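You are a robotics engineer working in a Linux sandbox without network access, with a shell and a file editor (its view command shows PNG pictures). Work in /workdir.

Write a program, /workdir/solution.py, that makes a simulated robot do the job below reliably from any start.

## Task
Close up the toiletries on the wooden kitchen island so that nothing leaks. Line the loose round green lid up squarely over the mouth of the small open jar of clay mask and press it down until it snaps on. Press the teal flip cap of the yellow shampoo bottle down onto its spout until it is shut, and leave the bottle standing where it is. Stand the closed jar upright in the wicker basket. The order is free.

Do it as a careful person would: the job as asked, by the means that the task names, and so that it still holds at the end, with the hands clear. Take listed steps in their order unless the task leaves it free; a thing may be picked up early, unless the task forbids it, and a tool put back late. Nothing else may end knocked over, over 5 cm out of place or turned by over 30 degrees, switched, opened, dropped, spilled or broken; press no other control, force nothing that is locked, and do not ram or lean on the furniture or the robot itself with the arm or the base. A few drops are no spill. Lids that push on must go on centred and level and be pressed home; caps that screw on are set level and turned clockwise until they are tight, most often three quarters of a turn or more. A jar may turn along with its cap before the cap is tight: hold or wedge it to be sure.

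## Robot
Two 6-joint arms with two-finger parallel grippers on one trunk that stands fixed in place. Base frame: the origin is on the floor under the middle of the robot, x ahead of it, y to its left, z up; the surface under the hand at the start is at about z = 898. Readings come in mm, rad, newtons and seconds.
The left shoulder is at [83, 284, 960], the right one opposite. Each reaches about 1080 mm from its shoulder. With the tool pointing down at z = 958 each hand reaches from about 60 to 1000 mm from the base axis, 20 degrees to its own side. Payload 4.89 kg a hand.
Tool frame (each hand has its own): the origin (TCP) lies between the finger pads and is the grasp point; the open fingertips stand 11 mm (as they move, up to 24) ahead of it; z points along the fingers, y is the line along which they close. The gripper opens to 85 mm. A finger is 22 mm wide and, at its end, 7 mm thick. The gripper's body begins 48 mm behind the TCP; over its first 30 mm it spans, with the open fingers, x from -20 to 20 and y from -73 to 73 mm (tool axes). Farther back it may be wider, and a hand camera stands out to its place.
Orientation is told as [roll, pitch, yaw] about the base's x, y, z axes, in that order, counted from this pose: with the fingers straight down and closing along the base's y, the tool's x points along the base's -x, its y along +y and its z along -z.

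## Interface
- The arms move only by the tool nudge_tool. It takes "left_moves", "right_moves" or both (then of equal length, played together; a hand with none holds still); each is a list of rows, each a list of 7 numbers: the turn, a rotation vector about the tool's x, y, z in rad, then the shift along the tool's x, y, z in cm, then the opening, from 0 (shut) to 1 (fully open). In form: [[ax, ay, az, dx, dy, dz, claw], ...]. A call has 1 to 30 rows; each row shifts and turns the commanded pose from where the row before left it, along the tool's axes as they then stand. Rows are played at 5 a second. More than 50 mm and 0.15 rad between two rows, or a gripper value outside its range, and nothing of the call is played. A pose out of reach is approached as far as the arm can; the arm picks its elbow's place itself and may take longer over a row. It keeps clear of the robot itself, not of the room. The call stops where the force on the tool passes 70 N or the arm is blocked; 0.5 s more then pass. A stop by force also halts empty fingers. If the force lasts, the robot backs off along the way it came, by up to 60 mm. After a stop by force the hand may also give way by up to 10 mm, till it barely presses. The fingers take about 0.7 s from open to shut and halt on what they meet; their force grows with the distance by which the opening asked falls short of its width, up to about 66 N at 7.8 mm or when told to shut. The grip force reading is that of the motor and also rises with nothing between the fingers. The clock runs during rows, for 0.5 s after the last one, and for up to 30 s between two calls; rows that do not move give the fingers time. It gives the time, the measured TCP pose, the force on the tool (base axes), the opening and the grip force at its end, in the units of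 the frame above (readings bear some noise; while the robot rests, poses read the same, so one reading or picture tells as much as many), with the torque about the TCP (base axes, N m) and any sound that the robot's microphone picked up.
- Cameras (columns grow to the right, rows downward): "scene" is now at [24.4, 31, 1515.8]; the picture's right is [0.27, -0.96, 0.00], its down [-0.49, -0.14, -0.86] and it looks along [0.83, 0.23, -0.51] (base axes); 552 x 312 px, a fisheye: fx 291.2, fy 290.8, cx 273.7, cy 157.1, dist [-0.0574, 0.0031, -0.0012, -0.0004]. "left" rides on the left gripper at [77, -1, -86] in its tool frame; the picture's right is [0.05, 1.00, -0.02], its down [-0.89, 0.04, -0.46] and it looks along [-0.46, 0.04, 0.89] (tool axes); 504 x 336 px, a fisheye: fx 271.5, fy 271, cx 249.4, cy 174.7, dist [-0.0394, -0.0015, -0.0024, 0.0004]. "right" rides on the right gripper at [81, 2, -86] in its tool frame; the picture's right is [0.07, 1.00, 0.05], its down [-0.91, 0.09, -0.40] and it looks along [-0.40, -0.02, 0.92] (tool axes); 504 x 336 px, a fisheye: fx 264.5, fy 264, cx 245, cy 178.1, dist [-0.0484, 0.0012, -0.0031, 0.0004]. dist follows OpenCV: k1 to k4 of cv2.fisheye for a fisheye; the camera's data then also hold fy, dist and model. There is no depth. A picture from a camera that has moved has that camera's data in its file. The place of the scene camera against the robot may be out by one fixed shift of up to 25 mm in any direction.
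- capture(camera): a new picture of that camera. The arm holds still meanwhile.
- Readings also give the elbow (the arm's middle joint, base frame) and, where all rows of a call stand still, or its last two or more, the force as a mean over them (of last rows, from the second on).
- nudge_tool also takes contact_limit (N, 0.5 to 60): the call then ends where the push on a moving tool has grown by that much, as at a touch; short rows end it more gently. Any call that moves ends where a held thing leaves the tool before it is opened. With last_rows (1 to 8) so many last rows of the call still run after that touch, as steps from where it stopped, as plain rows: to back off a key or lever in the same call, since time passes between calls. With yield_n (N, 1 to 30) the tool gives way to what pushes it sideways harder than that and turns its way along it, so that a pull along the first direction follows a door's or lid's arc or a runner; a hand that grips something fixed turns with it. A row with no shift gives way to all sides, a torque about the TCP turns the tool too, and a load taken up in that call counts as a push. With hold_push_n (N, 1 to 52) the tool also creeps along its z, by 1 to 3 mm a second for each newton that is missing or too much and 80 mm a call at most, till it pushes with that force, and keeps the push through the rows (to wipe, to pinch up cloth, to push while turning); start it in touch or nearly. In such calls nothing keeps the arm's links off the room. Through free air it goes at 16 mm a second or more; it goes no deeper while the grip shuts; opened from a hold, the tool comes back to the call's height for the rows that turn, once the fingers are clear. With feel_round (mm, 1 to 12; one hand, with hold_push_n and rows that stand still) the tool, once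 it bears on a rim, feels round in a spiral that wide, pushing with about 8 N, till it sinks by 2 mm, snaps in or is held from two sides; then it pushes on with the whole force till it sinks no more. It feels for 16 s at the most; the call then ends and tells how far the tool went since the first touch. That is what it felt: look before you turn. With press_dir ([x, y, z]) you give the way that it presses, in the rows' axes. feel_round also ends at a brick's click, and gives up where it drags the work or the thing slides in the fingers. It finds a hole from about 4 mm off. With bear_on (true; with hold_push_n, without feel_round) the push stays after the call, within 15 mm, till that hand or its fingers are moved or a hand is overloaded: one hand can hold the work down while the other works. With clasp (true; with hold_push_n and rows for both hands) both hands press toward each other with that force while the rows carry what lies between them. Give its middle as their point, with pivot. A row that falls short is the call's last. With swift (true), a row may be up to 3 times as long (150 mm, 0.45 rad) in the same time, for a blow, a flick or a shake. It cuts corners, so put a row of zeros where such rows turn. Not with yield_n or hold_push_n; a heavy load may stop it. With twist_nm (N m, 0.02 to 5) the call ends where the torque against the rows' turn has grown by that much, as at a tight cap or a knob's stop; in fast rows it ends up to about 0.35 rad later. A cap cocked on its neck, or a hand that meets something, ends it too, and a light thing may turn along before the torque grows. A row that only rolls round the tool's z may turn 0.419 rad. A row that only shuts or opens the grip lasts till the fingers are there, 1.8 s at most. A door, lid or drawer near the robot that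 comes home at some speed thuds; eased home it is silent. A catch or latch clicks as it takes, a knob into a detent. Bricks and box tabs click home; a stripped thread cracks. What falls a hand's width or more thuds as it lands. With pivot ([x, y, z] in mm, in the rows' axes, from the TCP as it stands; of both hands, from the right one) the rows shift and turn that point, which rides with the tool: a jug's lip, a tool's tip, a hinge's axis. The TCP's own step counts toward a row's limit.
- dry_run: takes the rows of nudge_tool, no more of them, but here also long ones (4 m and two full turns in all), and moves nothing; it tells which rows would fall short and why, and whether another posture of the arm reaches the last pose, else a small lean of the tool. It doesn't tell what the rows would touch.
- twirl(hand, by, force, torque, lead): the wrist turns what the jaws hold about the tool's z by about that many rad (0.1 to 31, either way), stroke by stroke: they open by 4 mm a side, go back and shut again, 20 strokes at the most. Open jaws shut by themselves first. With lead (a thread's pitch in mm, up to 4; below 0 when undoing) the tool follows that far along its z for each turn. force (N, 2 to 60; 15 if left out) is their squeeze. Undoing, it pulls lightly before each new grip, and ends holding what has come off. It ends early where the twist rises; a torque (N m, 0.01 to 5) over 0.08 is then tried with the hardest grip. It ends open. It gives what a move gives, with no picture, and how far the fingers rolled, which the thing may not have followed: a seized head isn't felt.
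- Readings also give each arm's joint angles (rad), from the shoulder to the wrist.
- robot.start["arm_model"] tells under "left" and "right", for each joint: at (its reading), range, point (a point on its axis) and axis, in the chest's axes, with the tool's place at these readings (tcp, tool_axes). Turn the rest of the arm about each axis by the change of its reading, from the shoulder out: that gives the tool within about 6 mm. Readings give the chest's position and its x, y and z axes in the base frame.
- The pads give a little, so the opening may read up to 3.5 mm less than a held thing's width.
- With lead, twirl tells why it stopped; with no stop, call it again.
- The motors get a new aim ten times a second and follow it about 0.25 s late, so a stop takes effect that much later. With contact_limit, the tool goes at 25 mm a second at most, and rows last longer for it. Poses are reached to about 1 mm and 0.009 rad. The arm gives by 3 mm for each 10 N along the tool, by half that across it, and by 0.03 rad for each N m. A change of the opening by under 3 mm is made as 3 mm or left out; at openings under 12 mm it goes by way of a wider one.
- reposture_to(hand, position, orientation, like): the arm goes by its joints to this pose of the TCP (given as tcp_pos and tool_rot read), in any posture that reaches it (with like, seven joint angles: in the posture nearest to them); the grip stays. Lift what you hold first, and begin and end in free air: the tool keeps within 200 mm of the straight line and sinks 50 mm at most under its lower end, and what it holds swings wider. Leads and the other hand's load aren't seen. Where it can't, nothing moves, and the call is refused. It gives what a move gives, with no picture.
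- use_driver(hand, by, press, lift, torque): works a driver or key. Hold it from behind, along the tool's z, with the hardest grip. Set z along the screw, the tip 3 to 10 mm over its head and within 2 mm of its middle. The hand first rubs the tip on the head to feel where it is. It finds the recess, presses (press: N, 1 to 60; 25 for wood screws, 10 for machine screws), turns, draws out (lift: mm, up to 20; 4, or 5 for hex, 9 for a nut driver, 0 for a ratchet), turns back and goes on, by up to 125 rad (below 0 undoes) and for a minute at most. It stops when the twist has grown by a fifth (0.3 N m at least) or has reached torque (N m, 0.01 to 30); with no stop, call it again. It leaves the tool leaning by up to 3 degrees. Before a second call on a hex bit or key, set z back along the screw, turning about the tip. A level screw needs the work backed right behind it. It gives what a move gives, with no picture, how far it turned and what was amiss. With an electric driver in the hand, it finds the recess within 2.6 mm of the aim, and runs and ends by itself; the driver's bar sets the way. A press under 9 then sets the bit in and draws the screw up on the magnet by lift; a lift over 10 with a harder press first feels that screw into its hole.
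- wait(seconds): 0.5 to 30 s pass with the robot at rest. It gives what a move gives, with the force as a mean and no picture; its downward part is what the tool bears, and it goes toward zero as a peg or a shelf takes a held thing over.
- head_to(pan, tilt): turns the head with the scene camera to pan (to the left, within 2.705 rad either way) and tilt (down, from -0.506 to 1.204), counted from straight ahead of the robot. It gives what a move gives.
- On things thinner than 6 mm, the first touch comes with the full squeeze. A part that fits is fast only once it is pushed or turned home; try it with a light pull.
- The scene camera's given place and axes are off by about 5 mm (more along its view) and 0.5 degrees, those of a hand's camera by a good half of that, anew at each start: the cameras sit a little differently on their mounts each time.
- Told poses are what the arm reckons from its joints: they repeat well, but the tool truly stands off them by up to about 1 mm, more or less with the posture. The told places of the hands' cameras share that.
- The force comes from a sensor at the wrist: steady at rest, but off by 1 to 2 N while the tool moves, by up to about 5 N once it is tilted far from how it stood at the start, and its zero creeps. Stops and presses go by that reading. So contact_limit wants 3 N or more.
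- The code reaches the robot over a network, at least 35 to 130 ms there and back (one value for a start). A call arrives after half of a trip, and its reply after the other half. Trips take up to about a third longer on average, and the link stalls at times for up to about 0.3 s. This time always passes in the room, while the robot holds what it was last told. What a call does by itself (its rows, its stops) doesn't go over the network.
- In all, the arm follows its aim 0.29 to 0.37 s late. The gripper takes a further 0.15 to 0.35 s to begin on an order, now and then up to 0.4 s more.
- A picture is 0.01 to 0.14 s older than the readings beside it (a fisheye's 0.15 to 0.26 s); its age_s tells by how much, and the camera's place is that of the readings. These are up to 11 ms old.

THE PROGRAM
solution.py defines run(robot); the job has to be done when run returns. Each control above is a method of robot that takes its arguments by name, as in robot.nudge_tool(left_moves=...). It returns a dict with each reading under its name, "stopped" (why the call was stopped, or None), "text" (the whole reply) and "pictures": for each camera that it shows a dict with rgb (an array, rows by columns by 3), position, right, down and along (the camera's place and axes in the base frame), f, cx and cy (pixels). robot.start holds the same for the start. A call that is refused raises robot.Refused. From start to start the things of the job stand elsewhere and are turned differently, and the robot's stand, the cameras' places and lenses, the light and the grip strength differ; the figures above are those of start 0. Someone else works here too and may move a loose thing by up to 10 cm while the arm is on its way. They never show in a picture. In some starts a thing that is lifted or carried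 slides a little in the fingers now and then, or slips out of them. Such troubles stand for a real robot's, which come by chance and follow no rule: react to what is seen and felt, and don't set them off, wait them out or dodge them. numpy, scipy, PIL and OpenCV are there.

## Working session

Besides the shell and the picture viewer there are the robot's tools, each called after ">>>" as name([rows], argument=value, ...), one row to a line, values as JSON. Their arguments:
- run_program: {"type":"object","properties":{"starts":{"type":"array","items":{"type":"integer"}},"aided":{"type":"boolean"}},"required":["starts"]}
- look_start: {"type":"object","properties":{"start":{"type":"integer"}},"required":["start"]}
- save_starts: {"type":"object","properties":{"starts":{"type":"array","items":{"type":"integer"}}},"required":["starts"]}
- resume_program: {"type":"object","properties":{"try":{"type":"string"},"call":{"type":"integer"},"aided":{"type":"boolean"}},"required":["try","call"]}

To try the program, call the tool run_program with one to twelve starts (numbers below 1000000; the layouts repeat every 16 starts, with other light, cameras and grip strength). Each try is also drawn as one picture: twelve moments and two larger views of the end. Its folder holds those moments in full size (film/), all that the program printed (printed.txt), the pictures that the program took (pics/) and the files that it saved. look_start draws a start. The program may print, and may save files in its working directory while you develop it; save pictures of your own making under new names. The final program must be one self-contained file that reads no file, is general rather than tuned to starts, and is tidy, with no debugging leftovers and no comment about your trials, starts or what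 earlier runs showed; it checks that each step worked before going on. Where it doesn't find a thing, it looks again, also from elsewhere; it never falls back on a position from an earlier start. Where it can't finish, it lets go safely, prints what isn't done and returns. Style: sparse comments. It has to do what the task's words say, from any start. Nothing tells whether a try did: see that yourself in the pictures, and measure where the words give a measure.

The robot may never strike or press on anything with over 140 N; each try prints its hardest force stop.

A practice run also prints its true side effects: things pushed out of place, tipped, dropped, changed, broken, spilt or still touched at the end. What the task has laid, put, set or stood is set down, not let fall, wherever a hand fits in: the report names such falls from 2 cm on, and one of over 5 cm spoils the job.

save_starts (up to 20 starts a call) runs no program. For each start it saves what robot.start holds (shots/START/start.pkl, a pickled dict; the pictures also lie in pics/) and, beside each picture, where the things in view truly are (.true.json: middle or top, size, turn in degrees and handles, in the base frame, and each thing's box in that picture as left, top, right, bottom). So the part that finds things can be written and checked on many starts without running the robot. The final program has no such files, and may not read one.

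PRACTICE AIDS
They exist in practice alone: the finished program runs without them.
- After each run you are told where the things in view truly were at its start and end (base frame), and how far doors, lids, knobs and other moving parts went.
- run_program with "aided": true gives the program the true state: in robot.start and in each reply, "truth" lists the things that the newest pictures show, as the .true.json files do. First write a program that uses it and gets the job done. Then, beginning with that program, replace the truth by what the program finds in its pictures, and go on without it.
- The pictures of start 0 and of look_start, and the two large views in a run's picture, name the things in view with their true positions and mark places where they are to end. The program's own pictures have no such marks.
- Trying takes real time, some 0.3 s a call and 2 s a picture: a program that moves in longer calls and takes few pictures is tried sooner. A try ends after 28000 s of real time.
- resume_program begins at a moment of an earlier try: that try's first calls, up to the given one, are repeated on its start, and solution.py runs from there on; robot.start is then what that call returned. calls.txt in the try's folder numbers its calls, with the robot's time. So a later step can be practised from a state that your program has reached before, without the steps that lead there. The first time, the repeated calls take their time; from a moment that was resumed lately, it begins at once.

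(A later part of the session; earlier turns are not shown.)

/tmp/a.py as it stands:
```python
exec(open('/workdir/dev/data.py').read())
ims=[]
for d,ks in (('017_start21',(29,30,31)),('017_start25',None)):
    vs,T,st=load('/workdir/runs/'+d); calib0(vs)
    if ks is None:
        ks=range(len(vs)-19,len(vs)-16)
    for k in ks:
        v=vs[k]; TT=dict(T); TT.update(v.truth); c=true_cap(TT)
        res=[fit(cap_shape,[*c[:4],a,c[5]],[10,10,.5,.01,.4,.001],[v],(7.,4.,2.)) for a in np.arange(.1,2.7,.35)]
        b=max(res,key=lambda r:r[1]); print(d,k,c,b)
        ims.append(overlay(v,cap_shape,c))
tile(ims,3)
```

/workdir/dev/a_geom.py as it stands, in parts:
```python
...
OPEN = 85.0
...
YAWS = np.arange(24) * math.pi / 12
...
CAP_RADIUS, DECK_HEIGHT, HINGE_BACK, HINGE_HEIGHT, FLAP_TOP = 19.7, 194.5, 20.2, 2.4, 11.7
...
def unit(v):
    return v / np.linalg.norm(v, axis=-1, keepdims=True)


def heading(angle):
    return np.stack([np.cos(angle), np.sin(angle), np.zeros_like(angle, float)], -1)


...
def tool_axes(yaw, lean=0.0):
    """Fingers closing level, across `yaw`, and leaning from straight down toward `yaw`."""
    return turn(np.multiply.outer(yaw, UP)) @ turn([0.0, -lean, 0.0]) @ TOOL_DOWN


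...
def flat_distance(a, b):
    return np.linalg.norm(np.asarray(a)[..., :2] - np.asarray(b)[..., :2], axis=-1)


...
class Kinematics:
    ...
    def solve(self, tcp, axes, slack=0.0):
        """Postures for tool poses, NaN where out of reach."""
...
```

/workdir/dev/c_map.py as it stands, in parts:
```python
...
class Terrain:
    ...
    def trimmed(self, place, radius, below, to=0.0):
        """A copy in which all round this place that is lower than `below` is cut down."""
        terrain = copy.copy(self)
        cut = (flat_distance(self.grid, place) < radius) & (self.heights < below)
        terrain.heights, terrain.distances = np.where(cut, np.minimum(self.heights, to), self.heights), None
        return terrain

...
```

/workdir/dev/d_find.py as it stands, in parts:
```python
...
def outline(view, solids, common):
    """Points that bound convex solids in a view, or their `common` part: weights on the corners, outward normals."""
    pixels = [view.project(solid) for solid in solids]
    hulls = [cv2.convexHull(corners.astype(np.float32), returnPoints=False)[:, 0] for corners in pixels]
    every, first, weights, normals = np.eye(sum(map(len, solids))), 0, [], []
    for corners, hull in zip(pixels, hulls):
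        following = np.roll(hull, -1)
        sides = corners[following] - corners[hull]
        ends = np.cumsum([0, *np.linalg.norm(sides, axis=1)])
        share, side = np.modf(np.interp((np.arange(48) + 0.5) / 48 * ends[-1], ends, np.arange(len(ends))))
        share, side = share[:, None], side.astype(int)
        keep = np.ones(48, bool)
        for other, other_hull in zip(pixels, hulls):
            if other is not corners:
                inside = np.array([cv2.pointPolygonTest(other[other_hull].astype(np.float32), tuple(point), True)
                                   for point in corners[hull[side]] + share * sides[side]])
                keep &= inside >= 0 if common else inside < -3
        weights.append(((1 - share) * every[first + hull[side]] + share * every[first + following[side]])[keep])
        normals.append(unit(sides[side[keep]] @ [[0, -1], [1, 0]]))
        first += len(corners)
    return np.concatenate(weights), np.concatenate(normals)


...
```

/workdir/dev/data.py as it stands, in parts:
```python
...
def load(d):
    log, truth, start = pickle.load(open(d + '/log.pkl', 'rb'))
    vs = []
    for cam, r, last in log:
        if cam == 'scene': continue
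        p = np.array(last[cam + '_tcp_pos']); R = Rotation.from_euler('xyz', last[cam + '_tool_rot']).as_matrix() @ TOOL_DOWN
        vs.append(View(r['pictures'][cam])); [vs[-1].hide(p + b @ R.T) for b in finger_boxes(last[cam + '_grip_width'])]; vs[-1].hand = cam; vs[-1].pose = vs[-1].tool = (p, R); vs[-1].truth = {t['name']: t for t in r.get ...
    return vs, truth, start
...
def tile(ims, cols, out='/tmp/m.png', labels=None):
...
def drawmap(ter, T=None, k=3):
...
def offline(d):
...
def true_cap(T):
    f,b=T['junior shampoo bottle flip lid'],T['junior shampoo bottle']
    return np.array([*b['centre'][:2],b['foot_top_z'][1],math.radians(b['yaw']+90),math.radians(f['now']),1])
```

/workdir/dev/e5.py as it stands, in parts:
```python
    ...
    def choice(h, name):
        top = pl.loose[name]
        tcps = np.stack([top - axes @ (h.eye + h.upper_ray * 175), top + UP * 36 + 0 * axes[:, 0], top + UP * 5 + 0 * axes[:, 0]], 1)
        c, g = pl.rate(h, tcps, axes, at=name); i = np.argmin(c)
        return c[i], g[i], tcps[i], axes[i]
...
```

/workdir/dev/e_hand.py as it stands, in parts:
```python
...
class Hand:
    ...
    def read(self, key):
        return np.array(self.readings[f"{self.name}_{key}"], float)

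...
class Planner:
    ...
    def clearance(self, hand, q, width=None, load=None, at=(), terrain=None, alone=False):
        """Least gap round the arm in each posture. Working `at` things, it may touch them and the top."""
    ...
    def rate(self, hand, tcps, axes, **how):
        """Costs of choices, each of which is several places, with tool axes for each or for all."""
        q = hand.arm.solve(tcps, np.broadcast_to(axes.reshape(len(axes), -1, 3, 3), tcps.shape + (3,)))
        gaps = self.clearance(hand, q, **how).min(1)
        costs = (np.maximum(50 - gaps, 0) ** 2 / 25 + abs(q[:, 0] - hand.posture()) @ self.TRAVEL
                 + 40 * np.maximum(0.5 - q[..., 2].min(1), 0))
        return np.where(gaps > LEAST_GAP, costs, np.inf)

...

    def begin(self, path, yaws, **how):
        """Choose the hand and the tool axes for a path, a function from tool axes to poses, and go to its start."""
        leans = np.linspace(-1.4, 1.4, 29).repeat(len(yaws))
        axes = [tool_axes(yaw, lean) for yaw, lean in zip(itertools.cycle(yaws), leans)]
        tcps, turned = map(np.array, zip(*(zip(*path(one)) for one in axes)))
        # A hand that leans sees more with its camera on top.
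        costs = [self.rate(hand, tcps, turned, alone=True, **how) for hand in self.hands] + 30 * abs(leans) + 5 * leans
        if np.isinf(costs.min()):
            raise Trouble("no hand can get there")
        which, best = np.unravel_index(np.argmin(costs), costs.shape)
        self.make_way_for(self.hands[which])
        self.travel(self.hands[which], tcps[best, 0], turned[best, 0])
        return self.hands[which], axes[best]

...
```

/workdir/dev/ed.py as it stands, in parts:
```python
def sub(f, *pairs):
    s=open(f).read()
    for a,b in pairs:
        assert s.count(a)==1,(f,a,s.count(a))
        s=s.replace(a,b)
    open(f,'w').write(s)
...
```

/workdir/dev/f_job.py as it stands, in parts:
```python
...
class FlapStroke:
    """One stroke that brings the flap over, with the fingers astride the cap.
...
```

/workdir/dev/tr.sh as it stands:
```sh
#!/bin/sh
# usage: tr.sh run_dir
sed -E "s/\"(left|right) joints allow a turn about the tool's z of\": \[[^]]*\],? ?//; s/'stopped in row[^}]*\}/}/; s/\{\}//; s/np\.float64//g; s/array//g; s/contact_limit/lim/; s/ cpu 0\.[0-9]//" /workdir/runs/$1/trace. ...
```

View /tmp/m.png

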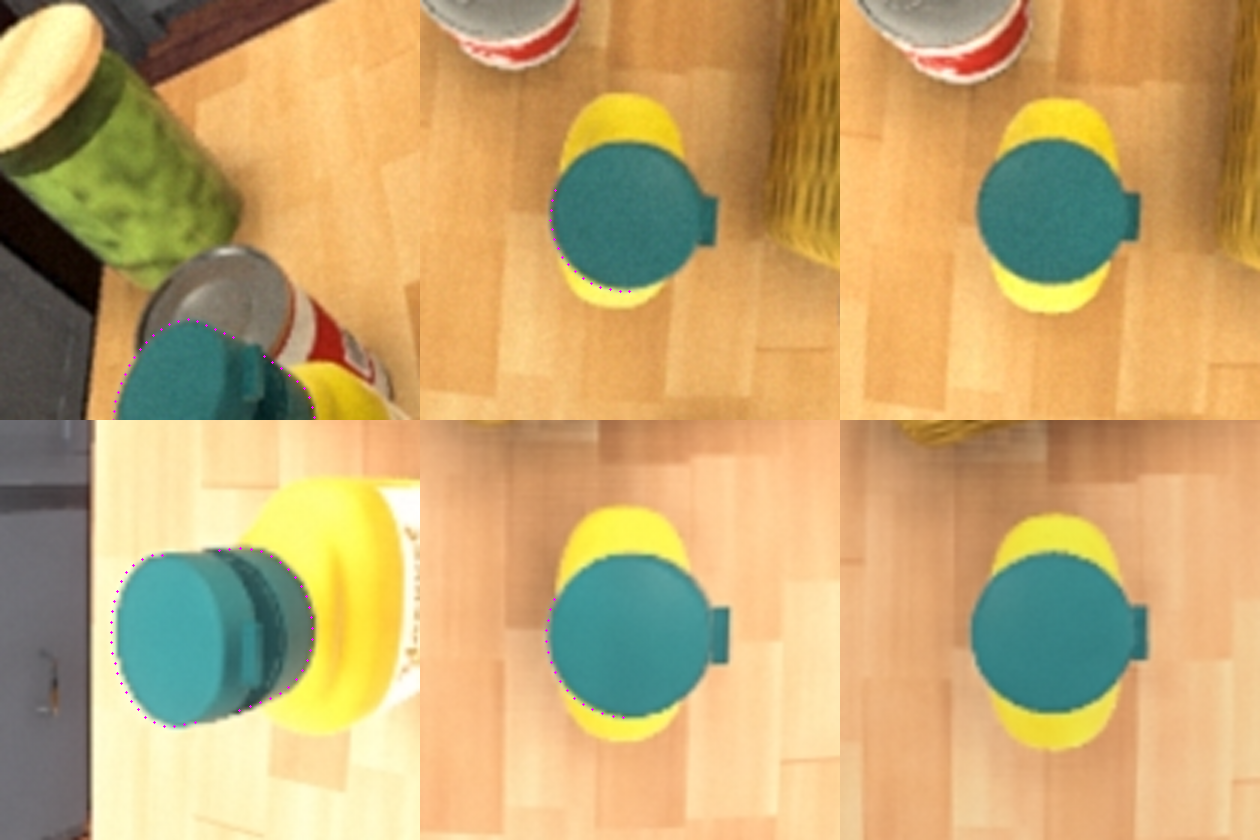

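```bash
cd /workdir && cat > /tmp/e.py <<'E'
exec(open('/workdir/dev/ed.py').read())
sub('/workdir/dev/d_find.py',
("""        keep = np.ones(48, bool)
        for other, other_hull in zip(pixels, hulls):
            if other is not corners:
                inside = np.array([cv2.pointPolygonTest(other[other_hull].astype(np.float32), tuple(point), True)
                                   for point in corners[hull[side]] + share * sides[side]])
                keep &= inside >= 0 if common else inside < -3
""","""        keep, outward = np.ones(48, bool), unit(sides[side] @ [[0, -1], [1, 0]])
        for other, other_hull in zip(pixels, hulls):
            if other is not corners:
                inside = np.array([cv2.pointPolygonTest(other[other_hull].astype(np.float32), tuple(point), True)
                                   for point in corners[hull[side]] + share * sides[side] + outward * (0 if common else 3)])
                keep &= inside >= 0 if common else inside < -2.9
"""),
("normals.append(unit(sides[side[keep]] @ [[0, -1], [1, 0]]))","normals.append(outward[keep])"))
E
cat dev/ed.py; python3 /tmp/e.py; python3 /tmp/a.py; cat /tmp/plan.py; cat dev/c_map.py
```

```text
def sub(f, *pairs):
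    s=open(f).read()
    for a,b in pairs:
        assert s.count(a)==1,(f,a,s.count(a))
        s=s.replace(a,b)
    open(f,'w').write(s)
def between(f,a,b,new):
    s=open(f).read(); i=s.index(a); j=s.index(b,i) if b else len(s)
    open(f,'w').write(s[:i]+new+s[j:])
017_start21 29 [ 882.     32.   1091.      0.75    0.27    1.  ] (array([ 882.01,   32.3 , 1090.88,    0.75,    0.24,    1.  ]), np.float64(1.0))
017_start21 30 [ 882.     32.   1091.      0.75    0.27    1.  ] (array([ 882.36,   31.74, 1090.87,    0.75,    0.21,    1.  ]), np.float64(0.9090909090909091))
017_start21 31 [ 882.     32.   1091.      0.73   -0.      1.  ] (array([ 883.  ,   32.42, 1090.93,    0.73,   -0.14,    1.  ]), np.float64(0.9166666666666666))
017_start25 25 [ 869.     49.   1102.      0.79    0.25    1.  ] (array([ 869.03,   49.19, 1101.7 ,    0.79,    0.1 ,    1.  ]), np.float64(0.9818181818181818))
017_start25 26 [ 869.     49.   1102.      0.79    0.25    1.  ] (array([ 869.52,   49.39, 1102.03,    0.79,    0.11,    1.  ]), np.float64(0.9166666666666666))
017_start25 27 [ 869.     49.   1102.      0.77   -0.      1.  ] (array([ 868.94,   49.25, 1101.95,    0.77,   -0.06,    1.  ]), np.float64(0.9166666666666666))
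exec(open('/workdir/dev/data.py').read())
Planner.travel=lambda *a:None; Planner.make_way_for=lambda *a:None
for d in runs(12,10)+[x for x in runs(7) if x.endswith('t14')]:
    job,vs,T=offline(d); cap=true_cap(T); out=[]
    terrain=job.planner.terrain.trimmed(cap[:3]+heading(cap[3])*14,66,DECK_HEIGHT+65,DECK_HEIGHT-70)
    for a in (cap[4],1.85,1.7):
        cap[4]=a
        try:
            h,ax=job.planner.begin(lambda x:FlapStroke(cap,x).poses,cap[3]+YAWS[6::12],width=OPEN,terrain=terrain)
            P=FlapStroke(cap,ax).poses; q=h.arm.solve(np.array([p for p,_ in P]),np.array([r for _,r in P]))
            out.append(f"{h.name[0]} {-math.asin(ax[2,0]):+.1f} gap {job.planner.clearance(h,q,width=OPEN,terrain=terrain,alone=True).min():.0f} elb {q[:,2].min():.2f}")
        except Trouble: out.append('NONE')
    print(d[-7:],out)
# ---------------------------------------------------------------- the map of the island

def level_grid(low, high, step, z=0.0):
    x, y = np.meshgrid(np.arange(low[0], high[0], step), np.arange(low[1], high[1], step), indexing="ij")
    return np.dstack([x, y, np.full(x.shape, z)]).astype(np.float32)


def largest_blob(mask):
    labels, count = ndimage.label(mask)
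    if not count:
        return mask
    return labels == 1 + np.argmax(np.bincount(labels.ravel())[1:])


def island_middle(view, level):
    """Rough middle of the light wooden top in a picture of the scene camera."""
    grid = level_grid((250, -800), (1300, 800), 10, level)
    colour, shown = view.sample(view.smooth, grid)
    wood = shown & (colour[..., 0] > 1.25 * colour[..., 2])
    if wood.sum() < 500:
        return None
    green = colour[..., 1].astype(np.uint8)
    light = cv2.threshold(green[wood], 0, 255, cv2.THRESH_OTSU)[0]
    top = largest_blob(ndimage.binary_opening(wood & (green > light), iterations=2))
    if top.sum() < 500:
        return None
    return np.percentile(grid[top], (5, 95), axis=0).mean(0)


class Stereo:
    """Heights matched between two views that were taken side by side."""

    STEP = 2.0

    def __init__(self, first, second, level):
        self.views, self.eye, self.level = [first, second], first.origin, level
        line = at_height(second.origin - first.origin, 0)
        self.axes = np.array([unit(line), np.cross(unit(line), UP)])
        self.half = np.array([340, 230])
        rows, columns = np.indices(2 * self.half[::-1])
        plane = at_height(self.eye, level) + (np.dstack([columns, rows]) - self.half) * self.STEP @ self.axes
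        (a, shown_a), (b, shown_b) = (view.sample(view.smooth, plane) for view in (first, second))
        both = shown_a & shown_b
        b *= np.median(a[both] / np.maximum(b[both], 1), axis=0)
        a, b = (np.clip(image, 0, 255).astype(np.uint8) for image in (a, b))
        matcher = cv2.StereoSGBM_create(minDisparity=-26, numDisparities=96, blockSize=5, P1=300, P2=2400,
                                        disp12MaxDiff=1, preFilterCap=63, uniquenessRatio=8,
                                        speckleWindowSize=120, speckleRange=1, mode=cv2.STEREO_SGBM_MODE_HH)
        shift = matcher.compute(a, b) / 16.0
        partner = np.clip(np.round(columns - shift).astype(int), 0, columns.shape[1] - 1)
        good = (shift > -26) & shown_a & shown_b[rows, partner]
        share = shift * self.STEP / (shift * self.STEP + np.linalg.norm(line))
        highest = ndimage.maximum_filter(np.where(good, level + share * (self.eye[2] - level), -np.inf), 5)
        self.z = np.where(good, highest, np.nan)
        self.points = (plane + share[..., None] * (self.eye - plane))[good]
        self.colours = a[good].astype(np.float32)

    def seen_behind(self, points):
        """The height of the surface that is seen along the ray through each point."""
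        away = points - self.eye
        cell = (away @ self.axes.T) * ((self.level - self.eye[2]) / self.STEP / np.minimum(away[..., 2:], -1))
        cell = np.clip(np.round(cell + self.half), 0, 2 * self.half - 1).astype(int)
        inside = ((cell > 0) & (cell < 2 * self.half - 1)).all(-1)
        return np.where(inside, self.z[cell[..., 1], cell[..., 0]], np.nan)


def commonest_height(pairs):
    z = np.concatenate([pair.points[::7, 2] for pair in pairs])
    counts, edges = np.histogram(z, np.arange(750, 1050, 10))
    return float(np.median(z[abs(z - edges[counts.argmax()] - 5) < 12]))


class Terrain:
    """How high things stand over the island's top, and how far places are from them."""

    CELL = 8.0
    LOW, HIGH = np.array([296.0, -800.0]), np.array([1400.0, 800.0])

    def __init__(self, pairs, level):
        self.level = level
        self.grid = level_grid(self.LOW, self.HIGH, self.CELL, level)
        heights = np.fmax.reduce([self._heights(pair, pairs) for pair in pairs])
        top = largest_blob(ndimage.binary_opening(abs(heights) < 20, iterations=2))
        island = np.zeros(top.shape, np.uint8)
        if top.any():
            corners = cv2.boxPoints(cv2.minAreaRect(cv2.findNonZero(top.astype(np.uint8))))
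            cv2.fillConvexPoly(island, corners.astype(np.int32), 1)
        self.heights = np.where(ndimage.binary_dilation(island, iterations=12), self._despeckle(heights), np.nan)
        self.inland = ndimage.distance_transform_edt(np.pad(island, 1), self.CELL)[1:-1, 1:-1] * top
        self.distances = None

    def _heights(self, pair, pairs):
        points = pair.points[pair.points[:, 2] > self.level - 25]
        points = points[((points[:, :2] > self.LOW) & (points[:, :2] < self.HIGH - self.CELL)).all(1)]
        raised = points[:, 2] > self.level + 12
        votes = np.zeros(len(points))
        for other in pairs:
            gap = points[raised, 2] - other.seen_behind(points[raised])
            votes[raised] += 1.0 * (abs(gap) < 14) - (gap > 14)
        points = points[~raised | (votes > 0)]
        cells = np.ravel_multi_index(self.cell(points), self.grid.shape[:2])
        order = np.lexsort((-points[:, 2], cells))
        cells, first, count = np.unique(cells[order], return_index=True, return_counts=True)
        heights = np.full(self.grid.shape[:2], np.nan)
        heights.flat[cells[count > 3]] = points[order[first[count > 3] + 3], 2] - self.level
        return heights

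    def _despeckle(self, heights):
        floors = np.arange(24, 400, self.CELL)[:, None, None]
        labels = ndimage.label(heights >= floors, np.pad(np.ones((1, 3, 3)), ((1, 1), (0, 0), (0, 0))))[0]
        wide = (labels > 0) & (np.bincount(labels.ravel())[labels] >= np.where(floors < 44, 24, 7))
        return np.minimum(heights, (wide * (floors + self.CELL)).max(0))

    def cell(self, points):
        index = np.round((points[..., :2] - self.LOW) / self.CELL).astype(int)
        return tuple(np.moveaxis(np.clip(index, 0, np.array(self.grid.shape[:2]) - 1), -1, 0))

    def height_at(self, place):
        return np.median(np.nan_to_num(self.heights[self.cell(circle(place[:3], 16, 12))]))

    def trimmed(self, place, radius, below, to=0.0):
        """A copy in which all round this place that is lower than `below` is cut down."""
        terrain = copy.copy(self)
        cut = (flat_distance(self.grid, place) < radius) & (self.heights < below)
        terrain.heights, terrain.distances = np.where(cut, np.minimum(self.heights, to), self.heights), None
        return terrain

    def distance(self, points):
        if self.distances is None:
            empty = np.arange(0, 440, self.CELL) > np.where(self.heights > 22, self.heights, -1)[..., None]
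            empty[0, 0, 0] = False
            self.distances = ndimage.distance_transform_edt(empty, self.CELL).astype(np.float32)
        index = (points - at_height(self.LOW, self.level)) / self.CELL
        above = np.maximum(index[..., 2] - self.distances.shape[2], 0) * self.CELL
        return ndimage.map_coordinates(self.distances, np.moveaxis(index, -1, 0), order=1, mode="nearest") + above
```

```bash
cd /workdir && sh dev/tr.sh 017_start26 | grep -A60 'take_stock' | head -70; ls runs/017_start26 runs/017_start26/film
```

```text
  >> take_stock (900.0, {'jar': ([ 626.6, -180.8,  948.7]), 'lid': ([603.3, -45.5, 902.6])}, [([ 934.1,   52.2, 1094.5])]) cpu 5.0
  >> survey None cpu 10.1
56 t81 r 20  [ 329.7 -519.3 1340.1] F [0.3 0.3 0. ] w 85.2  
57 t88 l 28  [ 883.2   18.7 1209.4] F [-3.2  0.  -1.5] w 85.2  
59 pic 16 lid[602.0, -45.0, 901.0] t0 jar[624.0, -181.0, 921.0] t0 bot[925.0, 42.0, 994.0] t0 flap[947.0, 61.0, 1112.0] t103.3
60 t94 l 16  [ 888.2   66.1 1169.1] F [-3.7 -0.1 -1.7] w 85.2  
62 pic 17 lid[602.0, -45.0, 901.0] t0 jar[624.0, -181.0, 921.0] t0 bot[925.0, 42.0, 994.0] t0 flap[947.0, 61.0, 1112.0] t103.3
  >> view_cap (([ 924.4,   42.1, 1090.9]), ([ 41.5, 102.9]), (0.999)) cpu 1.3
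  !! begin no hand can get there
  !! shut_cap no hand can get there
63 t97 l 4  [ 888.6   66.4 1218.2] F [-3.4  0.1 -2.5] w 85.2  
  >> back_off None
64 t103 l 26  [ 330.   519.9 1339.4] F [ 0.4 -0.2  0.1] w 85.2  
65 t108 l 22  [ 500.6    0.8 1226. ] F [-2.9 -0.1 -1. ] w 85.2  
67 pic 18 lid[602.0, -45.0, 901.0] t0 jar[624.0, -181.0, 921.0] t0 flap[947.0, 61.0, 1112.0] t103.3
68 t111 l 2  [ 498.4  -63.  1226.8] F [-2.7  0.  -1. ] w 85.2  
70 pic 19 lid[602.0, -45.0, 901.0] t0 jar[624.0, -181.0, 921.0] t0 flap[947.0, 61.0, 1112.0] t103.3
71 t114 l 8  [ 647.1  183.8 1225.6] F [-2.6 -0.7 -1.1] w 85.2  
73 pic 20 lid[602.0, -45.0, 901.0] t0 jar[624.0, -181.0, 921.0] t0 bot[925.0, 42.0, 994.0] t0 flap[947.0, 61.0, 1112.0] t103.3
74 t117 l 2  [ 662.9  121.4 1226.2] F [-2.7  0.2 -1.1] w 85.2  
76 pic 21 lid[602.0, -45.0, 901.0] t0 jar[624.0, -181.0, 921.0] t0 bot[925.0, 42.0, 994.0] t0 flap[947.0, 61.0, 1112.0] t103.3
77 t120 l 5  [ 827.6  225.6 1225.5] F [-2.6 -0.3 -0.7] w 85.2  
79 pic 22 jar[624.0, -181.0, 921.0] t0 bot[925.0, 42.0, 994.0] t0 flap[947.0, 61.0, 1112.0] t103.3
80 t122 l 2  [ 843.3  162.6 1225.4] F [-2.6 -0.3 -0.7] w 85.2  
82 pic 23 jar[624.0, -181.0, 921.0] t0 bot[925.0, 42.0, 994.0] t0 flap[947.0, 61.0, 1112.0] t103.3
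83 t126 l 6  [ 807.3   18.5 1224.9] F [-3.5  0.  -1. ] w 85.2  
85 pic 24 lid[602.0, -45.0, 901.0] t0 jar[624.0, -181.0, 921.0] t0 bot[925.0, 42.0, 994.0] t0 flap[947.0, 61.0, 1112.0] t103.3
86 t129 l 2  [ 805.1  -44.4 1223.7] F [-3.2 -0.2 -1.6] w 85.2  
88 pic 25 lid[602.0, -45.0, 901.0] t0 jar[624.0, -181.0, 921.0] t0 bot[925.0, 42.0, 994.0] t0 flap[947.0, 61.0, 1112.0] t103.3
89 t137 l 28  [ 329.8  519.  1339.6] F [-0.2 -0.1  0.1] w 85.2  
90 t142 r 16  [ 607.6 -135.9 1237.3] F [-1.1 -0.5 -1.4] w 85.2  
92 pic 26 lid[602.0, -45.0, 901.0] t0 jar[624.0, -181.0, 921.0] t0 bot[925.0, 42.0, 994.0] t0 flap[947.0, 61.0, 1112.0] t103.3
93 t144 r 2  [ 639.9 -191.7 1237.1] F [-0.9 -0.1 -1.8] w 85.2  
95 pic 27 lid[602.0, -45.0, 901.0] t0 jar[624.0, -181.0, 921.0] t0 bot[925.0, 42.0, 994.0] t0 flap[947.0, 61.0, 1112.0] t103.3
96 t147 r 4  [ 642.1 -329.3 1237.6] F [-0.8  0.6 -1.3] w 85.2  
98 pic 28 lid[602.0, -45.0, 901.0] t0 jar[624.0, -181.0, 921.0] t0 flap[947.0, 61.0, 1112.0] t103.3
99 t149 r 2  [ 658.5 -390.4 1237.3] F [-1.   0.3 -1.4] w 85.2  
101 pic 29 jar[624.0, -181.0, 921.0] t0 flap[947.0, 61.0, 1112.0] t103.3
102 t153 r 5  [ 852.4 -350.2 1236.9] F [-0.6  0.2 -1.8] w 85.2  
104 pic 30 jar[624.0, -181.0, 921.0] t0 flap[947.0, 61.0, 1112.0] t103.3
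105 t155 r 2  [ 868.8 -412.5 1238.5] F [-0.6  0.2 -1.3] w 85.2  
107 pic 31 jar[624.0, -181.0, 921.0] t0 flap[947.0, 61.0, 1112.0] t103.3
108 t159 r 7  [ 878.9 -147.5 1235.5] F [-1.   0.1 -2.4] w 85.2  
110 pic 32 lid[602.0, -45.0, 901.0] t0 jar[624.0, -181.0, 921.0] t0 bot[925.0, 42.0, 994.0] t0 flap[947.0, 61.0, 1112.0] t103.3
111 t161 r 2  [ 911.  -202.5 1235.8] F [-0.9 -0.2 -1.7] w 85.2  
113 pic 33 jar[624.0, -181.0, 921.0] t0 bot[925.0, 42.0, 994.0] t0 flap[947.0, 61.0, 1112.0] t103.3
  >> take_stock (897.4, {'jar': ([ 625.7, -180.4,  949.6]), 'lid': ([603.4, -45. , 903.2])}, [([ 934.3,   51.6, 1091.9])]) cpu 4.9
  >> survey None cpu 9.7
114 t173 r 22  [ 328.6 -517.9 1338.9] F [-0.1 -0.1  0.9] w 85.2  
runs/017_start26:
calls.txt
film
film.png
log.pkl
pics
printed.txt
solution.py
trace.txt

runs/017_start26/film:
00_0s.png
01_9s.png
02_29s.png
03_46s.png
04_56s.png
05_68s.png
06_94s.png
07_108s.png
08_121s.png
09_137s.png
10_161s.png
11_173s.png
```

```bash
cd /workdir && cat > /tmp/b.py <<'E'
exec(open('/workdir/dev/data.py').read())
d='/workdir/runs/017_start26'
job,vs,T=offline(d); cap=true_cap(T); cap[4]=1.79
for n,t in T.items(): print(n,{k:v for k,v in t.items() if k in('centre','size','yaw')})
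terrain=job.planner.terrain.trimmed(cap[:3]+heading(cap[3])*14,66,DECK_HEIGHT+65,DECK_HEIGHT-70)
np.set_printoptions(precision=0)
for h in job.hands:
  for yaw in cap[3]+YAWS[6::12]:
    for lean in np.linspace(-1.4,1.4,29):
        P=FlapStroke(cap,tool_axes(yaw,lean)).poses; q=h.arm.solve(np.array([p for p,_ in P]),np.array([r for _,r in P]))
        g=job.planner.clearance(h,q,width=OPEN,terrain=terrain,alone=True)
        if np.isfinite(g).sum()>6: print(h.name,round(yaw,2),round(lean,1),g)
tile([drawmap(job.planner.terrain,T),vs[6].rgb,vs[16].rgb,vs[17].rgb],2)
E
python3 /tmp/b.py
```

```text
clay mask jar {'centre': [624.0, -181.0, 921.0], 'size': [64.0, 64.0, 49.0], 'yaw': 176.0}
junior shampoo bottle flip lid {'centre': [947.0, 61.0, 1112.0]}
cart basket {'size': [280.0, 338.0], 'yaw': 49.0}
wicker basket {'centre': [1020.0, -274.0, 965.0], 'size': [291.0, 350.0, 136.0], 'yaw': 49.0}
junior shampoo bottle {'centre': [925.0, 42.0, 994.0], 'size': [76.0, 44.0, 195.0], 'yaw': -49.0}
lid {'centre': [602.0, -45.0, 901.0], 'size': [72.0, 72.0, 10.0], 'yaw': -54.0}
pies and tarts cookbook {'centre': [795.0, 162.0, 1022.0], 'size': [32.0, 180.0, 250.0], 'yaw': -108.0}
left 2.29 -1.4 [-44. -46. -46. -46. -46. -45. -46. -46. -46. -42. -37.]
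left 2.29 -1.3 [-40. -45. -45. -46. -46. -42. -46. -46. -45. -37. -24.]
left 2.29 -1.2 [-26. -40. -44. -44. -44. -44. -46. -44. -40. -17. -11.]
left 2.29 -1.1 [ -9. -23. -42. -44. -46. -41. -43. -37. -19. -10.   2.]
left 2.29 -1.0 [ 16.  -6. -27. -31. -40. -35. -31. -30. -15.  -8.  16.]
left 2.29 -0.9 [ 40.  18.  -8. -12. -25. -24. -20. -22. -19.  -5.  25.]
left 2.29 -0.8 [ 65.  43.  10.   6.  -4.  -2.  -6. -18. -15.  -2.  39.]
left 2.29 -0.7 [ 82.  52.  19.  16.   6.  13.  14.  -8. -14.   3.  47.]
left 2.29 -0.6 [93. 61. 28. 25. 16. 23. 30.  5. -9. 10. 59.]
left 2.29 -0.5 [96. 68. 37. 34. 25. 32. 41. 17.  3. 25. 74.]
left 2.29 -0.4 [ 94. -inf -inf -inf -inf  40.  48.  30.  21.  42.  90.]
left 5.43 0.4 [ 72. -inf -inf -inf -inf  -3.   1.   8.  21.  38.  67.]
left 5.43 0.5 [ 62.  29.  -6. -10. -22. -14. -10.  -3.   3.  25.  55.]
left 5.43 0.6 [ 51.  19. -14. -19. -30. -26. -22. -14.  -9.  10.  42.]
left 5.43 0.7 [ 41.   9. -26. -30. -30. -30. -30. -22. -14.   3.  28.]
left 5.43 0.8 [ 31.  -3. -30. -30. -30. -30. -30. -30. -15.  -2.  14.]
left 5.43 0.9 [ 21. -15. -30. -30. -30. -30. -30. -30. -23. -11.   1.]
left 5.43 1.0 [ 10. -27. -30. -31. -40. -35. -31. -30. -29. -18. -12.]
left 5.43 1.1 [ -9. -30. -42. -44. -46. -41. -43. -37. -30. -23. -19.]
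left 5.43 1.2 [-26. -40. -44. -44. -44. -44. -46. -44. -40. -27. -27.]
left 5.43 1.3 [-40. -45. -45. -46. -46. -42. -46. -46. -45. -37. -30.]
left 5.43 1.4 [-44. -46. -46. -46. -46. -45. -46. -46. -46. -42. -37.]
```

View /tmp/m.png

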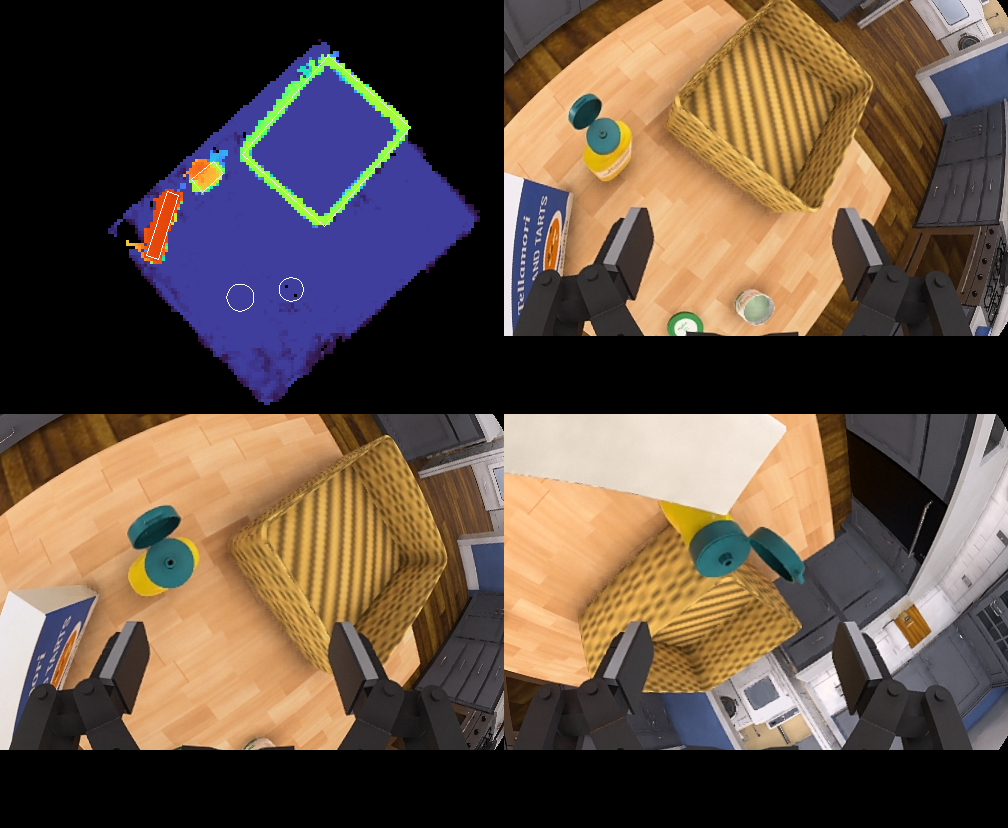

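```bash
cd /workdir && cat > /tmp/c.py <<'E'
exec(open('/workdir/dev/data.py').read())
rows={}
for d in sorted(glob.glob('/workdir/runs/0*_start*')):
    if not os.path.exists(d+'/log.pkl') or int(d.split('/')[-1][:3])<7: continue
    n=int(d.split('start')[1])
    if n in rows: continue
    try: log,truth,st=pickle.load(open(d+'/log.pkl','rb'))
    except Exception as e: continue
    T={}
    for cam,r,last in log[:17][::-1]: T.update({t['name']:t for t in r.get('truth') or []})
    if 'junior shampoo bottle' not in T or 'junior shampoo bottle flip lid' not in T: continue
    c=true_cap(T); near=[(k[:16],int(flat_distance(t['centre'],c)),t['size'][2]) for k,t in T.items() if 'size' in t and 'centre' in t and t['size'][2]>150 and 'shampoo' not in k]
    rows[n]=(n%16,n,d[-11:-7],c[:3],np.degrees(c[3:5]).round(),'reach',[int(flat_distance(c,(83,s*284))) for s in(1,-1)],near)
for r in sorted(rows.values(),key=lambda r:r[:2]): print(*r)
E
python3 /tmp/c.py
```

```text
0 0 /009 [ 855.  398. 1092.] [ 50. 110.] reach [780, 1030] []
1 1 /007 [ 883.   -9. 1101.] [ 43. 130.] reach [851, 845] []
1 17 012_ [ 883.   -9. 1101.] [ 43. 130.] reach [851, 845] []
2 18 012_ [ 942.  219. 1102.] [ 40. 107.] reach [861, 995] []
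3 19 012_ [ 941.  263. 1089.] [ 42. 130.] reach [858, 1017] []
3 115 07_s [ 941.  263. 1089.] [ 42. 130.] reach [858, 1017] []
4 4 /007 [ 827.   39. 1087.] [ 41. 131.] reach [783, 811] [('spaghetti box', 168, 260.0), ('biscotti caniste', 205, 160.0)]
4 20 012_ [ 827.   39. 1087.] [ 41. 131.] reach [783, 811] [('spaghetti box', 168, 260.0), ('biscotti caniste', 205, 160.0)]
5 5 /007 [ 882.   32. 1091.] [ 43. 146.] reach [837, 859] [('split peas canis', 297, 170.0)]
5 21 012_ [ 882.   32. 1091.] [ 43. 146.] reach [837, 859] []
6 6 /007 [ 701.  364. 1086.] [ 52. 148.] reach [623, 895] []
7 23 012_ [ 893.  195. 1104.] [ 41. 148.] reach [814, 941] []
7 103 07_s [ 893.  196. 1104.] [ 41. 148.] reach [814, 941] []
8 8 /009 [ 845.  -55. 1094.] [ 38. 133.] reach [834, 795] []
8 24 012_ [ 845.  -55. 1094.] [ 38. 133.] reach [834, 795] []
9 25 012_ [ 869.   49. 1102.] [ 45. 124.] reach [820, 853] []
10 26 012_ [ 925.   42. 1091.] [ 41. 103.] reach [876, 902] [('pies and tarts c', 176, 250.0)]
10 106 07_s [ 925.   42. 1091.] [ 41. 103.] reach [876, 902] [('pies and tarts c', 176, 250.0)]
11 11 007_ [ 656.  384. 1087.] [ 52. 131.] reach [581, 880] [('bag of penne', 213, 220.0)]
12 12 007_ [ 767.  241. 1098.] [ 48. 106.] reach [685, 862] [('brown sugar cani', 470, 170.0), ('pancake mix box', 666, 220.0)]
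12 28 012_ [ 767.  241. 1098.] [ 48. 106.] reach [685, 862] [('brown sugar cani', 470, 170.0), ('pancake mix box', 666, 220.0)]
13 13 007_ [ 952.  -70. 1095.] [ 38. 139.] reach [938, 894] []
13 29 012_ [ 952.  -70. 1095.] [ 38. 139.] reach [938, 894] []
14 14 007_ [ 911.  323. 1101.] [ 49. 105.] reach [828, 1026] [('stuffing box', 765, 170.0)]
```

```bash
cd /workdir && cat > /tmp/c.py <<'E'
exec(open('/workdir/dev/data.py').read())
for d in sorted(glob.glob('/workdir/runs/0*_start*')):
    if not os.path.exists(d+'/log.pkl') or int(d.split('/')[-1][:3])<int(sys.argv[1]): continue
    try: log,truth,st=pickle.load(open(d+'/log.pkl','rb'))
    except Exception as e: continue
    P={t['name']:t['centre'] for t in st.get('truth') or [] if 'centre' in t}; ev=[]; seen=set()
    for i,(cam,r,last) in enumerate(log):
        for t in r.get('truth') or []:
            if 'centre' not in t or 'flip' in t['name']: continue
            n=t['name']
            if n in P and flat_distance(P[n],t['centre'])>8 and abs(P[n][2]-t['centre'][2])<3 and t['centre'][2]-t['size'][2]/2<925: ev.append((i-1,n,int(flat_distance(P[n],t['centre']))))
            P[n]=t['centre']
    print(d.split('/')[-1],len(log),ev)
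E
cp /tmp/c.py dev/moves.py; python3 /tmp/c.py 5
```

```text
005_start0 15 []
005_start1 15 []
005_start10 15 []
005_start11 15 []
005_start2 15 []
005_start3 15 []
005_start4 15 []
005_start5 15 []
005_start6 15 []
005_start7 15 []
005_start8 15 []
005_start9 15 []
006_start103 15 []
006_start104 15 []
006_start106 15 []
006_start109 15 []
006_start110 15 []
006_start114 15 []
006_start115 15 []
006_start12 15 []
006_start13 15 []
006_start14 15 []
006_start15 15 []
006_start16 15 []
007_start1 17 []
007_start103 17 []
007_start106 17 []
007_start11 15 []
007_start115 17 []
007_start12 17 []
007_start13 17 []
007_start14 17 []
007_start4 17 []
007_start5 17 []
007_start6 15 []
008_start103 1 []
008_start4 1 []
009_start0 23 [(19, 'clay mask jar', 66)]
009_start103 19 []
009_start106 23 []
009_start11 17 []
009_start115 23 []
009_start13 23 []
009_start4 23 []
009_start8 19 []
010_start11 37 []
010_start6 37 []
012_start0 37 []
012_start17 37 []
012_start18 37 []
012_start19 37 []
012_start20 115 []
012_start21 129 []
012_start23 37 []
012_start24 37 []
012_start25 37 []
012_start26 37 []
012_start28 37 []
012_start29 134 []
016_start20 127 [(20, 'junior shampoo bottle', 18), (59, 'junior shampoo bottle', 14)]
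016_start21 120 []
016_start26 110 [(21, 'junior shampoo bottle', 9), (42, 'junior shampoo bottle', 14)]
016_start29 129 [(89, 'wicker basket', 13)]
017_start20 33 []
017_start21 49 []
017_start25 45 []
017_start26 35 []
017_start29 33 []
017_start6 33 []
```

```bash
cd /workdir && sh dev/tr.sh 016_start29 | grep -n -E '!!|stopped|pic 8[3-9]' | cut -c1-230 | head -40; cat runs/009_start0/printed.txt; sh dev/tr.sh 009_start0 | grep -A12 'take_stock' | cut -c1-200 | head -40
```

```text
55:71 t105 r 15 {'lim': 12} [ 966.6  -57.2 1110. ] F [ 1.8  1.7 -4.1] w 62.4 {'the right forearm leant on something, up to 31 N': '', 'stops so far': 1} stopped in row 6 (right hand): the arm was blocked (forearm on something outs
56:  !! shut_cap the hand met something at the flip cap
106:  !! recheck_cap the shampoo bottle is no longer where it was
107:  !! shut_cap the shampoo bottle is no longer where it was
160:200 t307 r 15 {'lim': 12} [ 964.1  -56.  1126.8] F [ 2.1  1.6 -4.4] w 62.4 {'the right forearm leant on something, up to 62 N': '', 'hardest press of base, trunk or arm so far': '54 N', 'stops so far': 2} stopped in row 7 (rig
161:  !! shut_cap the hand met something at the flip cap
216:268 t415 r 15 {'lim': 12} [ 968.7  -55.1 1113.8] F [ 2.8  1.4 -4.7] w 62.4 {'the right forearm leant on something, up to 65 N': '', 'hardest press of base, trunk or arm so far': '58 N', 'stops so far': 3} stopped in row 7 (rig
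217:  !! shut_cap the hand met something at the flip cap
231:286 pic 83 jar[723.0, -13.0, 925.0] t0 bot[952.0, -70.0, 998.0] t0 flap[982.0, -46.0, 1107.0] t139.2
233:289 pic 84 jar[723.0, -13.0, 925.0] t0 bot[952.0, -70.0, 998.0] t0 flap[982.0, -46.0, 1107.0] t139.2
235:292 pic 85 lid[600.0, -121.0, 905.0] t0 jar[723.0, -13.0, 925.0] t0 bot[952.0, -70.0, 998.0] t0 flap[982.0, -46.0, 1107.0] t139.2
237:295 pic 86 lid[600.0, -121.0, 905.0] t0 jar[723.0, -13.0, 925.0] t0 bot[952.0, -70.0, 998.0] t0 flap[982.0, -46.0, 1107.0] t139.2
240:299 pic 87 lid[600.0, -121.0, 905.0] t0 jar[723.0, -13.0, 925.0] t0 flap[982.0, -46.0, 1107.0] t139.2
242:302 pic 88 lid[600.0, -121.0, 905.0] t0 jar[723.0, -13.0, 925.0] t0 flap[982.0, -46.0, 1107.0] t139.2
244:305 pic 89 jar[723.0, -13.0, 925.0] t0 flap[982.0, -46.0, 1107.0] t139.2
271:335 t526 r 15 {'lim': 12} [ 966.5  -57.2 1105.1] F [ 1.5  1.5 -3.8] w 62.4 {'the right forearm leant on something, up to 32 N': '', 'hardest press of base, trunk or arm so far': '58 N', 'stops so far': 4} stopped in row 7 (rig
272:  !! shut_cap the hand met something at the flip cap
324:395 t620 r 29 {'lim': 4} [ 600.2 -121.2  910.9] F [-0.3  0.5  0.6] w 85.0 {'hardest press of base, trunk or arm so far': '58 N', 'stops so far': 4} stopped in row 26 (right hand): touch
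345:412 t647 r 12 {'lim': 4} [723.2 -12.5 963.1] F [-0.3  1.5  0.2] w 71.8 {'hardest press of base, trunk or arm so far': '58 N', 'stops so far': 4} stopped in row 10 (right hand): touch
346:413 t649 r 14 {'lim': 7.999999999999999} [723.2 -12.5 962.9] F [-0.3  1.   0.5] w 71.8 {'hardest press of base, trunk or arm so far': '58 N', 'stops so far': 4} stopped in row 7 (right hand): touch
356:422 t665 r 17 {'lim': 12.0} [723.4 -12.1 977.9] F [-1.   0.4  1. ] w 0.0 {'hardest press of base, trunk or arm so far': '58 N', 'stops so far': 4} stopped in row 9 (right hand): touch
357:423 t669 r 28 {'lim': 24.0} [723.5 -12.1 977.9] F [-0.6  0.8  2.3] w 0.0 {'hardest press of base, trunk or arm so far': '58 N', 'stops so far': 4} stopped in row 15 (right hand): touch
358:424 t673 r 29 {'lim': 36.0} [723.5 -12.3 977.9] F [-0.6  1.8  3.7] w 0.0 {'hardest press of base, trunk or arm so far': '58 N', 'stops so far': 4} stopped in row 18 (right hand): touch
359:425 t677 r 30 {'lim': 48.0} [723.7 -12.1 976.8] F [-1.9  1.6  4.9] w 0.0 {'heard': 'snap', 'hardest press of base, trunk or arm so far': '58 N', 'stops so far': 4} stopped in row 19 (right hand): touch
389:448 t719 r 19 {'lim': 4} [ 847.8 -487.5  955.9] F [-0.1  1.1 -2.4] w 71.4 {'hardest press of base, trunk or arm so far': '58 N', 'stops so far': 4} stopped in row 13 (right hand): touch
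cpu 0.4889767669999996 [False, False, False, False, False, False, False, False]
900.9689344296396 [898.0, 907.0] [899, 900, 897, 898, 904, 901, 902, 914]
left lid 5.9 69.2
left jar 33.6 22.1
cap 3.4
cap 16.0sed: can't read /workdir/runs/009_start0/trace.txt: No such file or directory
```

```bash
cd /workdir && cat > /tmp/e.py <<'E'
exec(open('/workdir/dev/ed.py').read())
sub('/workdir/dev/e_hand.py',
('''    def begin(self, path, yaws, **how):
        """Choose the hand and the tool axes for a path, a function from tool axes to poses, and go to its start."""
        leans = np.linspace(-1.4, 1.4, 29).repeat(len(yaws))
        axes = [tool_axes(yaw, lean) for yaw, lean in zip(itertools.cycle(yaws), leans)]
        tcps, turned = map(np.array, zip(*(zip(*path(one)) for one in axes)))
        # A hand that leans sees more with its camera on top.
        costs = [self.rate(hand, tcps, turned, alone=True, **how) for hand in self.hands] + 30 * abs(leans) + 5 * leans
''','''    def begin(self, path, choices, **how):
        """Go to the start of the best path, a function of one of the choices, with the better hand: hand, choice."""
        tcps, axes = map(np.array, zip(*(zip(*path(*choice)) for choice in choices)))
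        # An upright hand is best; one that leans sees more with its camera on top.
        extra = 30 * np.arccos(-axes[:, 2, 2, 2].clip(-1, 1)) - 5 * axes[:, 2, 2, 0]
        costs = [self.rate(hand, tcps, axes, alone=True, **how) for hand in self.hands] + extra
'''),
('''turned[best, 0])
        return self.hands[which], axes[best]''','''axes[best, 0])
        return self.hands[which], choices[best]'''))
E
grep -n "pressing\|FlapStroke\|YAWS" dev/[a-z]_*.py; sh dev/tr.sh 012_start0 | grep pic | cut -c1-120 | sed -n '15,37p'
```

```text
dev/a_geom.py:25:YAWS = np.arange(24) * math.pi / 12
dev/a_geom.py:80:def pressing_poses(place, normal, axes, aside=0.0):
dev/f_job.py:23:class FlapStroke:
dev/f_job.py:190:        tops, axes = np.reshape(tops, (-1, 3)), hold.axes(YAWS)
dev/f_job.py:198:        return costs[place, yaw], tops[place], YAWS[yaw]
dev/f_job.py:355:        def pressing(axes):
dev/f_job.py:356:            return pressing_poses(self.top_of("jar"), UP, axes)
dev/f_job.py:358:        hand, axes = self.planner.begin(pressing, YAWS, width=0.0, at=("jar",))
dev/f_job.py:360:        self.snapped = hand.press_with_tips(pressing(axes), "snap")
dev/f_job.py:434:        hand, axes = self.go_to_cap(cap, lambda axes: FlapStroke(cap, axes).poses, YAWS[6::12], OPEN)
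dev/f_job.py:440:        move(FlapStroke(cap, axes).above)
dev/f_job.py:442:        stroke = FlapStroke(cap, axes)
dev/f_job.py:455:            if cap[4] > FlapStroke.FOLDED:
dev/f_job.py:457:        if cap[4] > FlapStroke.FOLDED:
dev/f_job.py:460:        def pressing(axes):
dev/f_job.py:462:            return pressing_poses(cap[:3] - 10 * back + UP * (FLAP_TOP + 2), unit(UP + 0.09 * back), axes, 16 * back)
dev/f_job.py:464:        hand, axes = self.go_to_cap(cap, pressing, YAWS, 0.0)
dev/f_job.py:465:        clicked = hand.press_with_tips(pressing(axes), "click")
49 pic 13 jar[736.0, 425.0, 922.0] t0 flap[875.0, 423.0, 1112.0] t110.0
52 pic 14 jar[736.0, 425.0, 922.0] t0 flap[875.0, 423.0, 1112.0] t110.0
55 pic 15 jar[736.0, 425.0, 922.0] t0 flap[875.0, 423.0, 1112.0] t110.0
59 pic 16 jar[736.0, 425.0, 922.0] t0 bot[855.0, 398.0, 995.0] t0 flap[875.0, 423.0, 1112.0] t110.0
62 pic 17 jar[736.0, 425.0, 922.0] t0 bot[855.0, 398.0, 995.0] t0 flap[875.0, 423.0, 1112.0] t110.0
65 pic 18 jar[736.0, 425.0, 922.0] t0 bot[855.0, 398.0, 995.0] t0 flap[875.0, 423.0, 1112.0] t110.0
68 pic 19 jar[736.0, 425.0, 922.0] t0 bot[855.0, 398.0, 995.0] t0 flap[875.0, 423.0, 1112.0] t110.0
71 pic 20 jar[736.0, 425.0, 922.0] t0 bot[855.0, 398.0, 995.0] t0 flap[875.0, 423.0, 1112.0] t110.0
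75 pic 21 jar[736.0, 425.0, 922.0] t0 bot[855.0, 398.0, 995.0] t0 flap[857.0, 400.0, 1105.0] t19.9
78 pic 22 jar[736.0, 425.0, 922.0] t0 bot[855.0, 398.0, 995.0] t0 flap[857.0, 400.0, 1105.0] t19.9
86 pic 23 jar[736.0, 425.0, 922.0] t0 bot[855.0, 398.0, 995.0] t0 flap[855.0, 398.0, 1098.0] t-0.0
89 pic 24 lid[540.0, 51.0, 903.0] t0 jar[736.0, 425.0, 922.0] t0 flap[855.0, 398.0, 1098.0] t-0.0
92 pic 25 lid[540.0, 51.0, 903.0] t0 jar[736.0, 425.0, 922.0] t0 flap[855.0, 398.0, 1098.0] t-0.0
98 pic 26 lid[540.0, 51.0, 1012.0] t0 jar[736.0, 425.0, 922.0] t0 flap[855.0, 398.0, 1098.0] t-0.0
101 pic 27 lid[763.0, 411.0, 1065.0] t1 jar[736.0, 425.0, 922.0] t0 bot[855.0, 398.0, 995.0] t0 flap[855.0, 398.0, 1098.
104 pic 28 lid[766.0, 407.0, 973.0] t1 jar[736.0, 425.0, 922.0] t0 bot[855.0, 398.0, 995.0] t0 flap[855.0, 398.0, 1098.0
116 pic 29 lid[736.0, 425.0, 946.0] t0 jar[736.0, 425.0, 922.0] t0 bot[855.0, 398.0, 995.0] t0 flap[855.0, 398.0, 1098.0
119 pic 30 lid[736.0, 425.0, 946.0] t0 jar[736.0, 425.0, 922.0] t0 bot[855.0, 398.0, 995.0] t0 flap[855.0, 398.0, 1098.0
122 pic 31 lid[736.0, 425.0, 946.0] t0 jar[736.0, 425.0, 922.0] t0 bot[855.0, 398.0, 995.0] t0 flap[855.0, 398.0, 1098.0
127 pic 32 lid[736.0, 426.0, 1055.0] t0 jar[736.0, 426.0, 1032.0] t0 bot[855.0, 398.0, 995.0] t0 flap[855.0, 398.0, 1098
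130 pic 33 lid[848.0, 16.0, 1127.0] t0 jar[848.0, 16.0, 1103.0] t0 bot[855.0, 398.0, 995.0] t0 flap[855.0, 398.0, 1098.0
134 pic 34 lid[847.0, 15.0, 970.0] t0 jar[847.0, 15.0, 946.0] t0 bot[855.0, 398.0, 995.0] t0 flap[855.0, 398.0, 1098.0] 
139 pic 35 lid[847.0, 15.0, 952.0] t0 jar[847.0, 15.0, 928.0] t0 bot[855.0, 398.0, 995.0] t0 flap[855.0, 398.0, 1098.0] 
```

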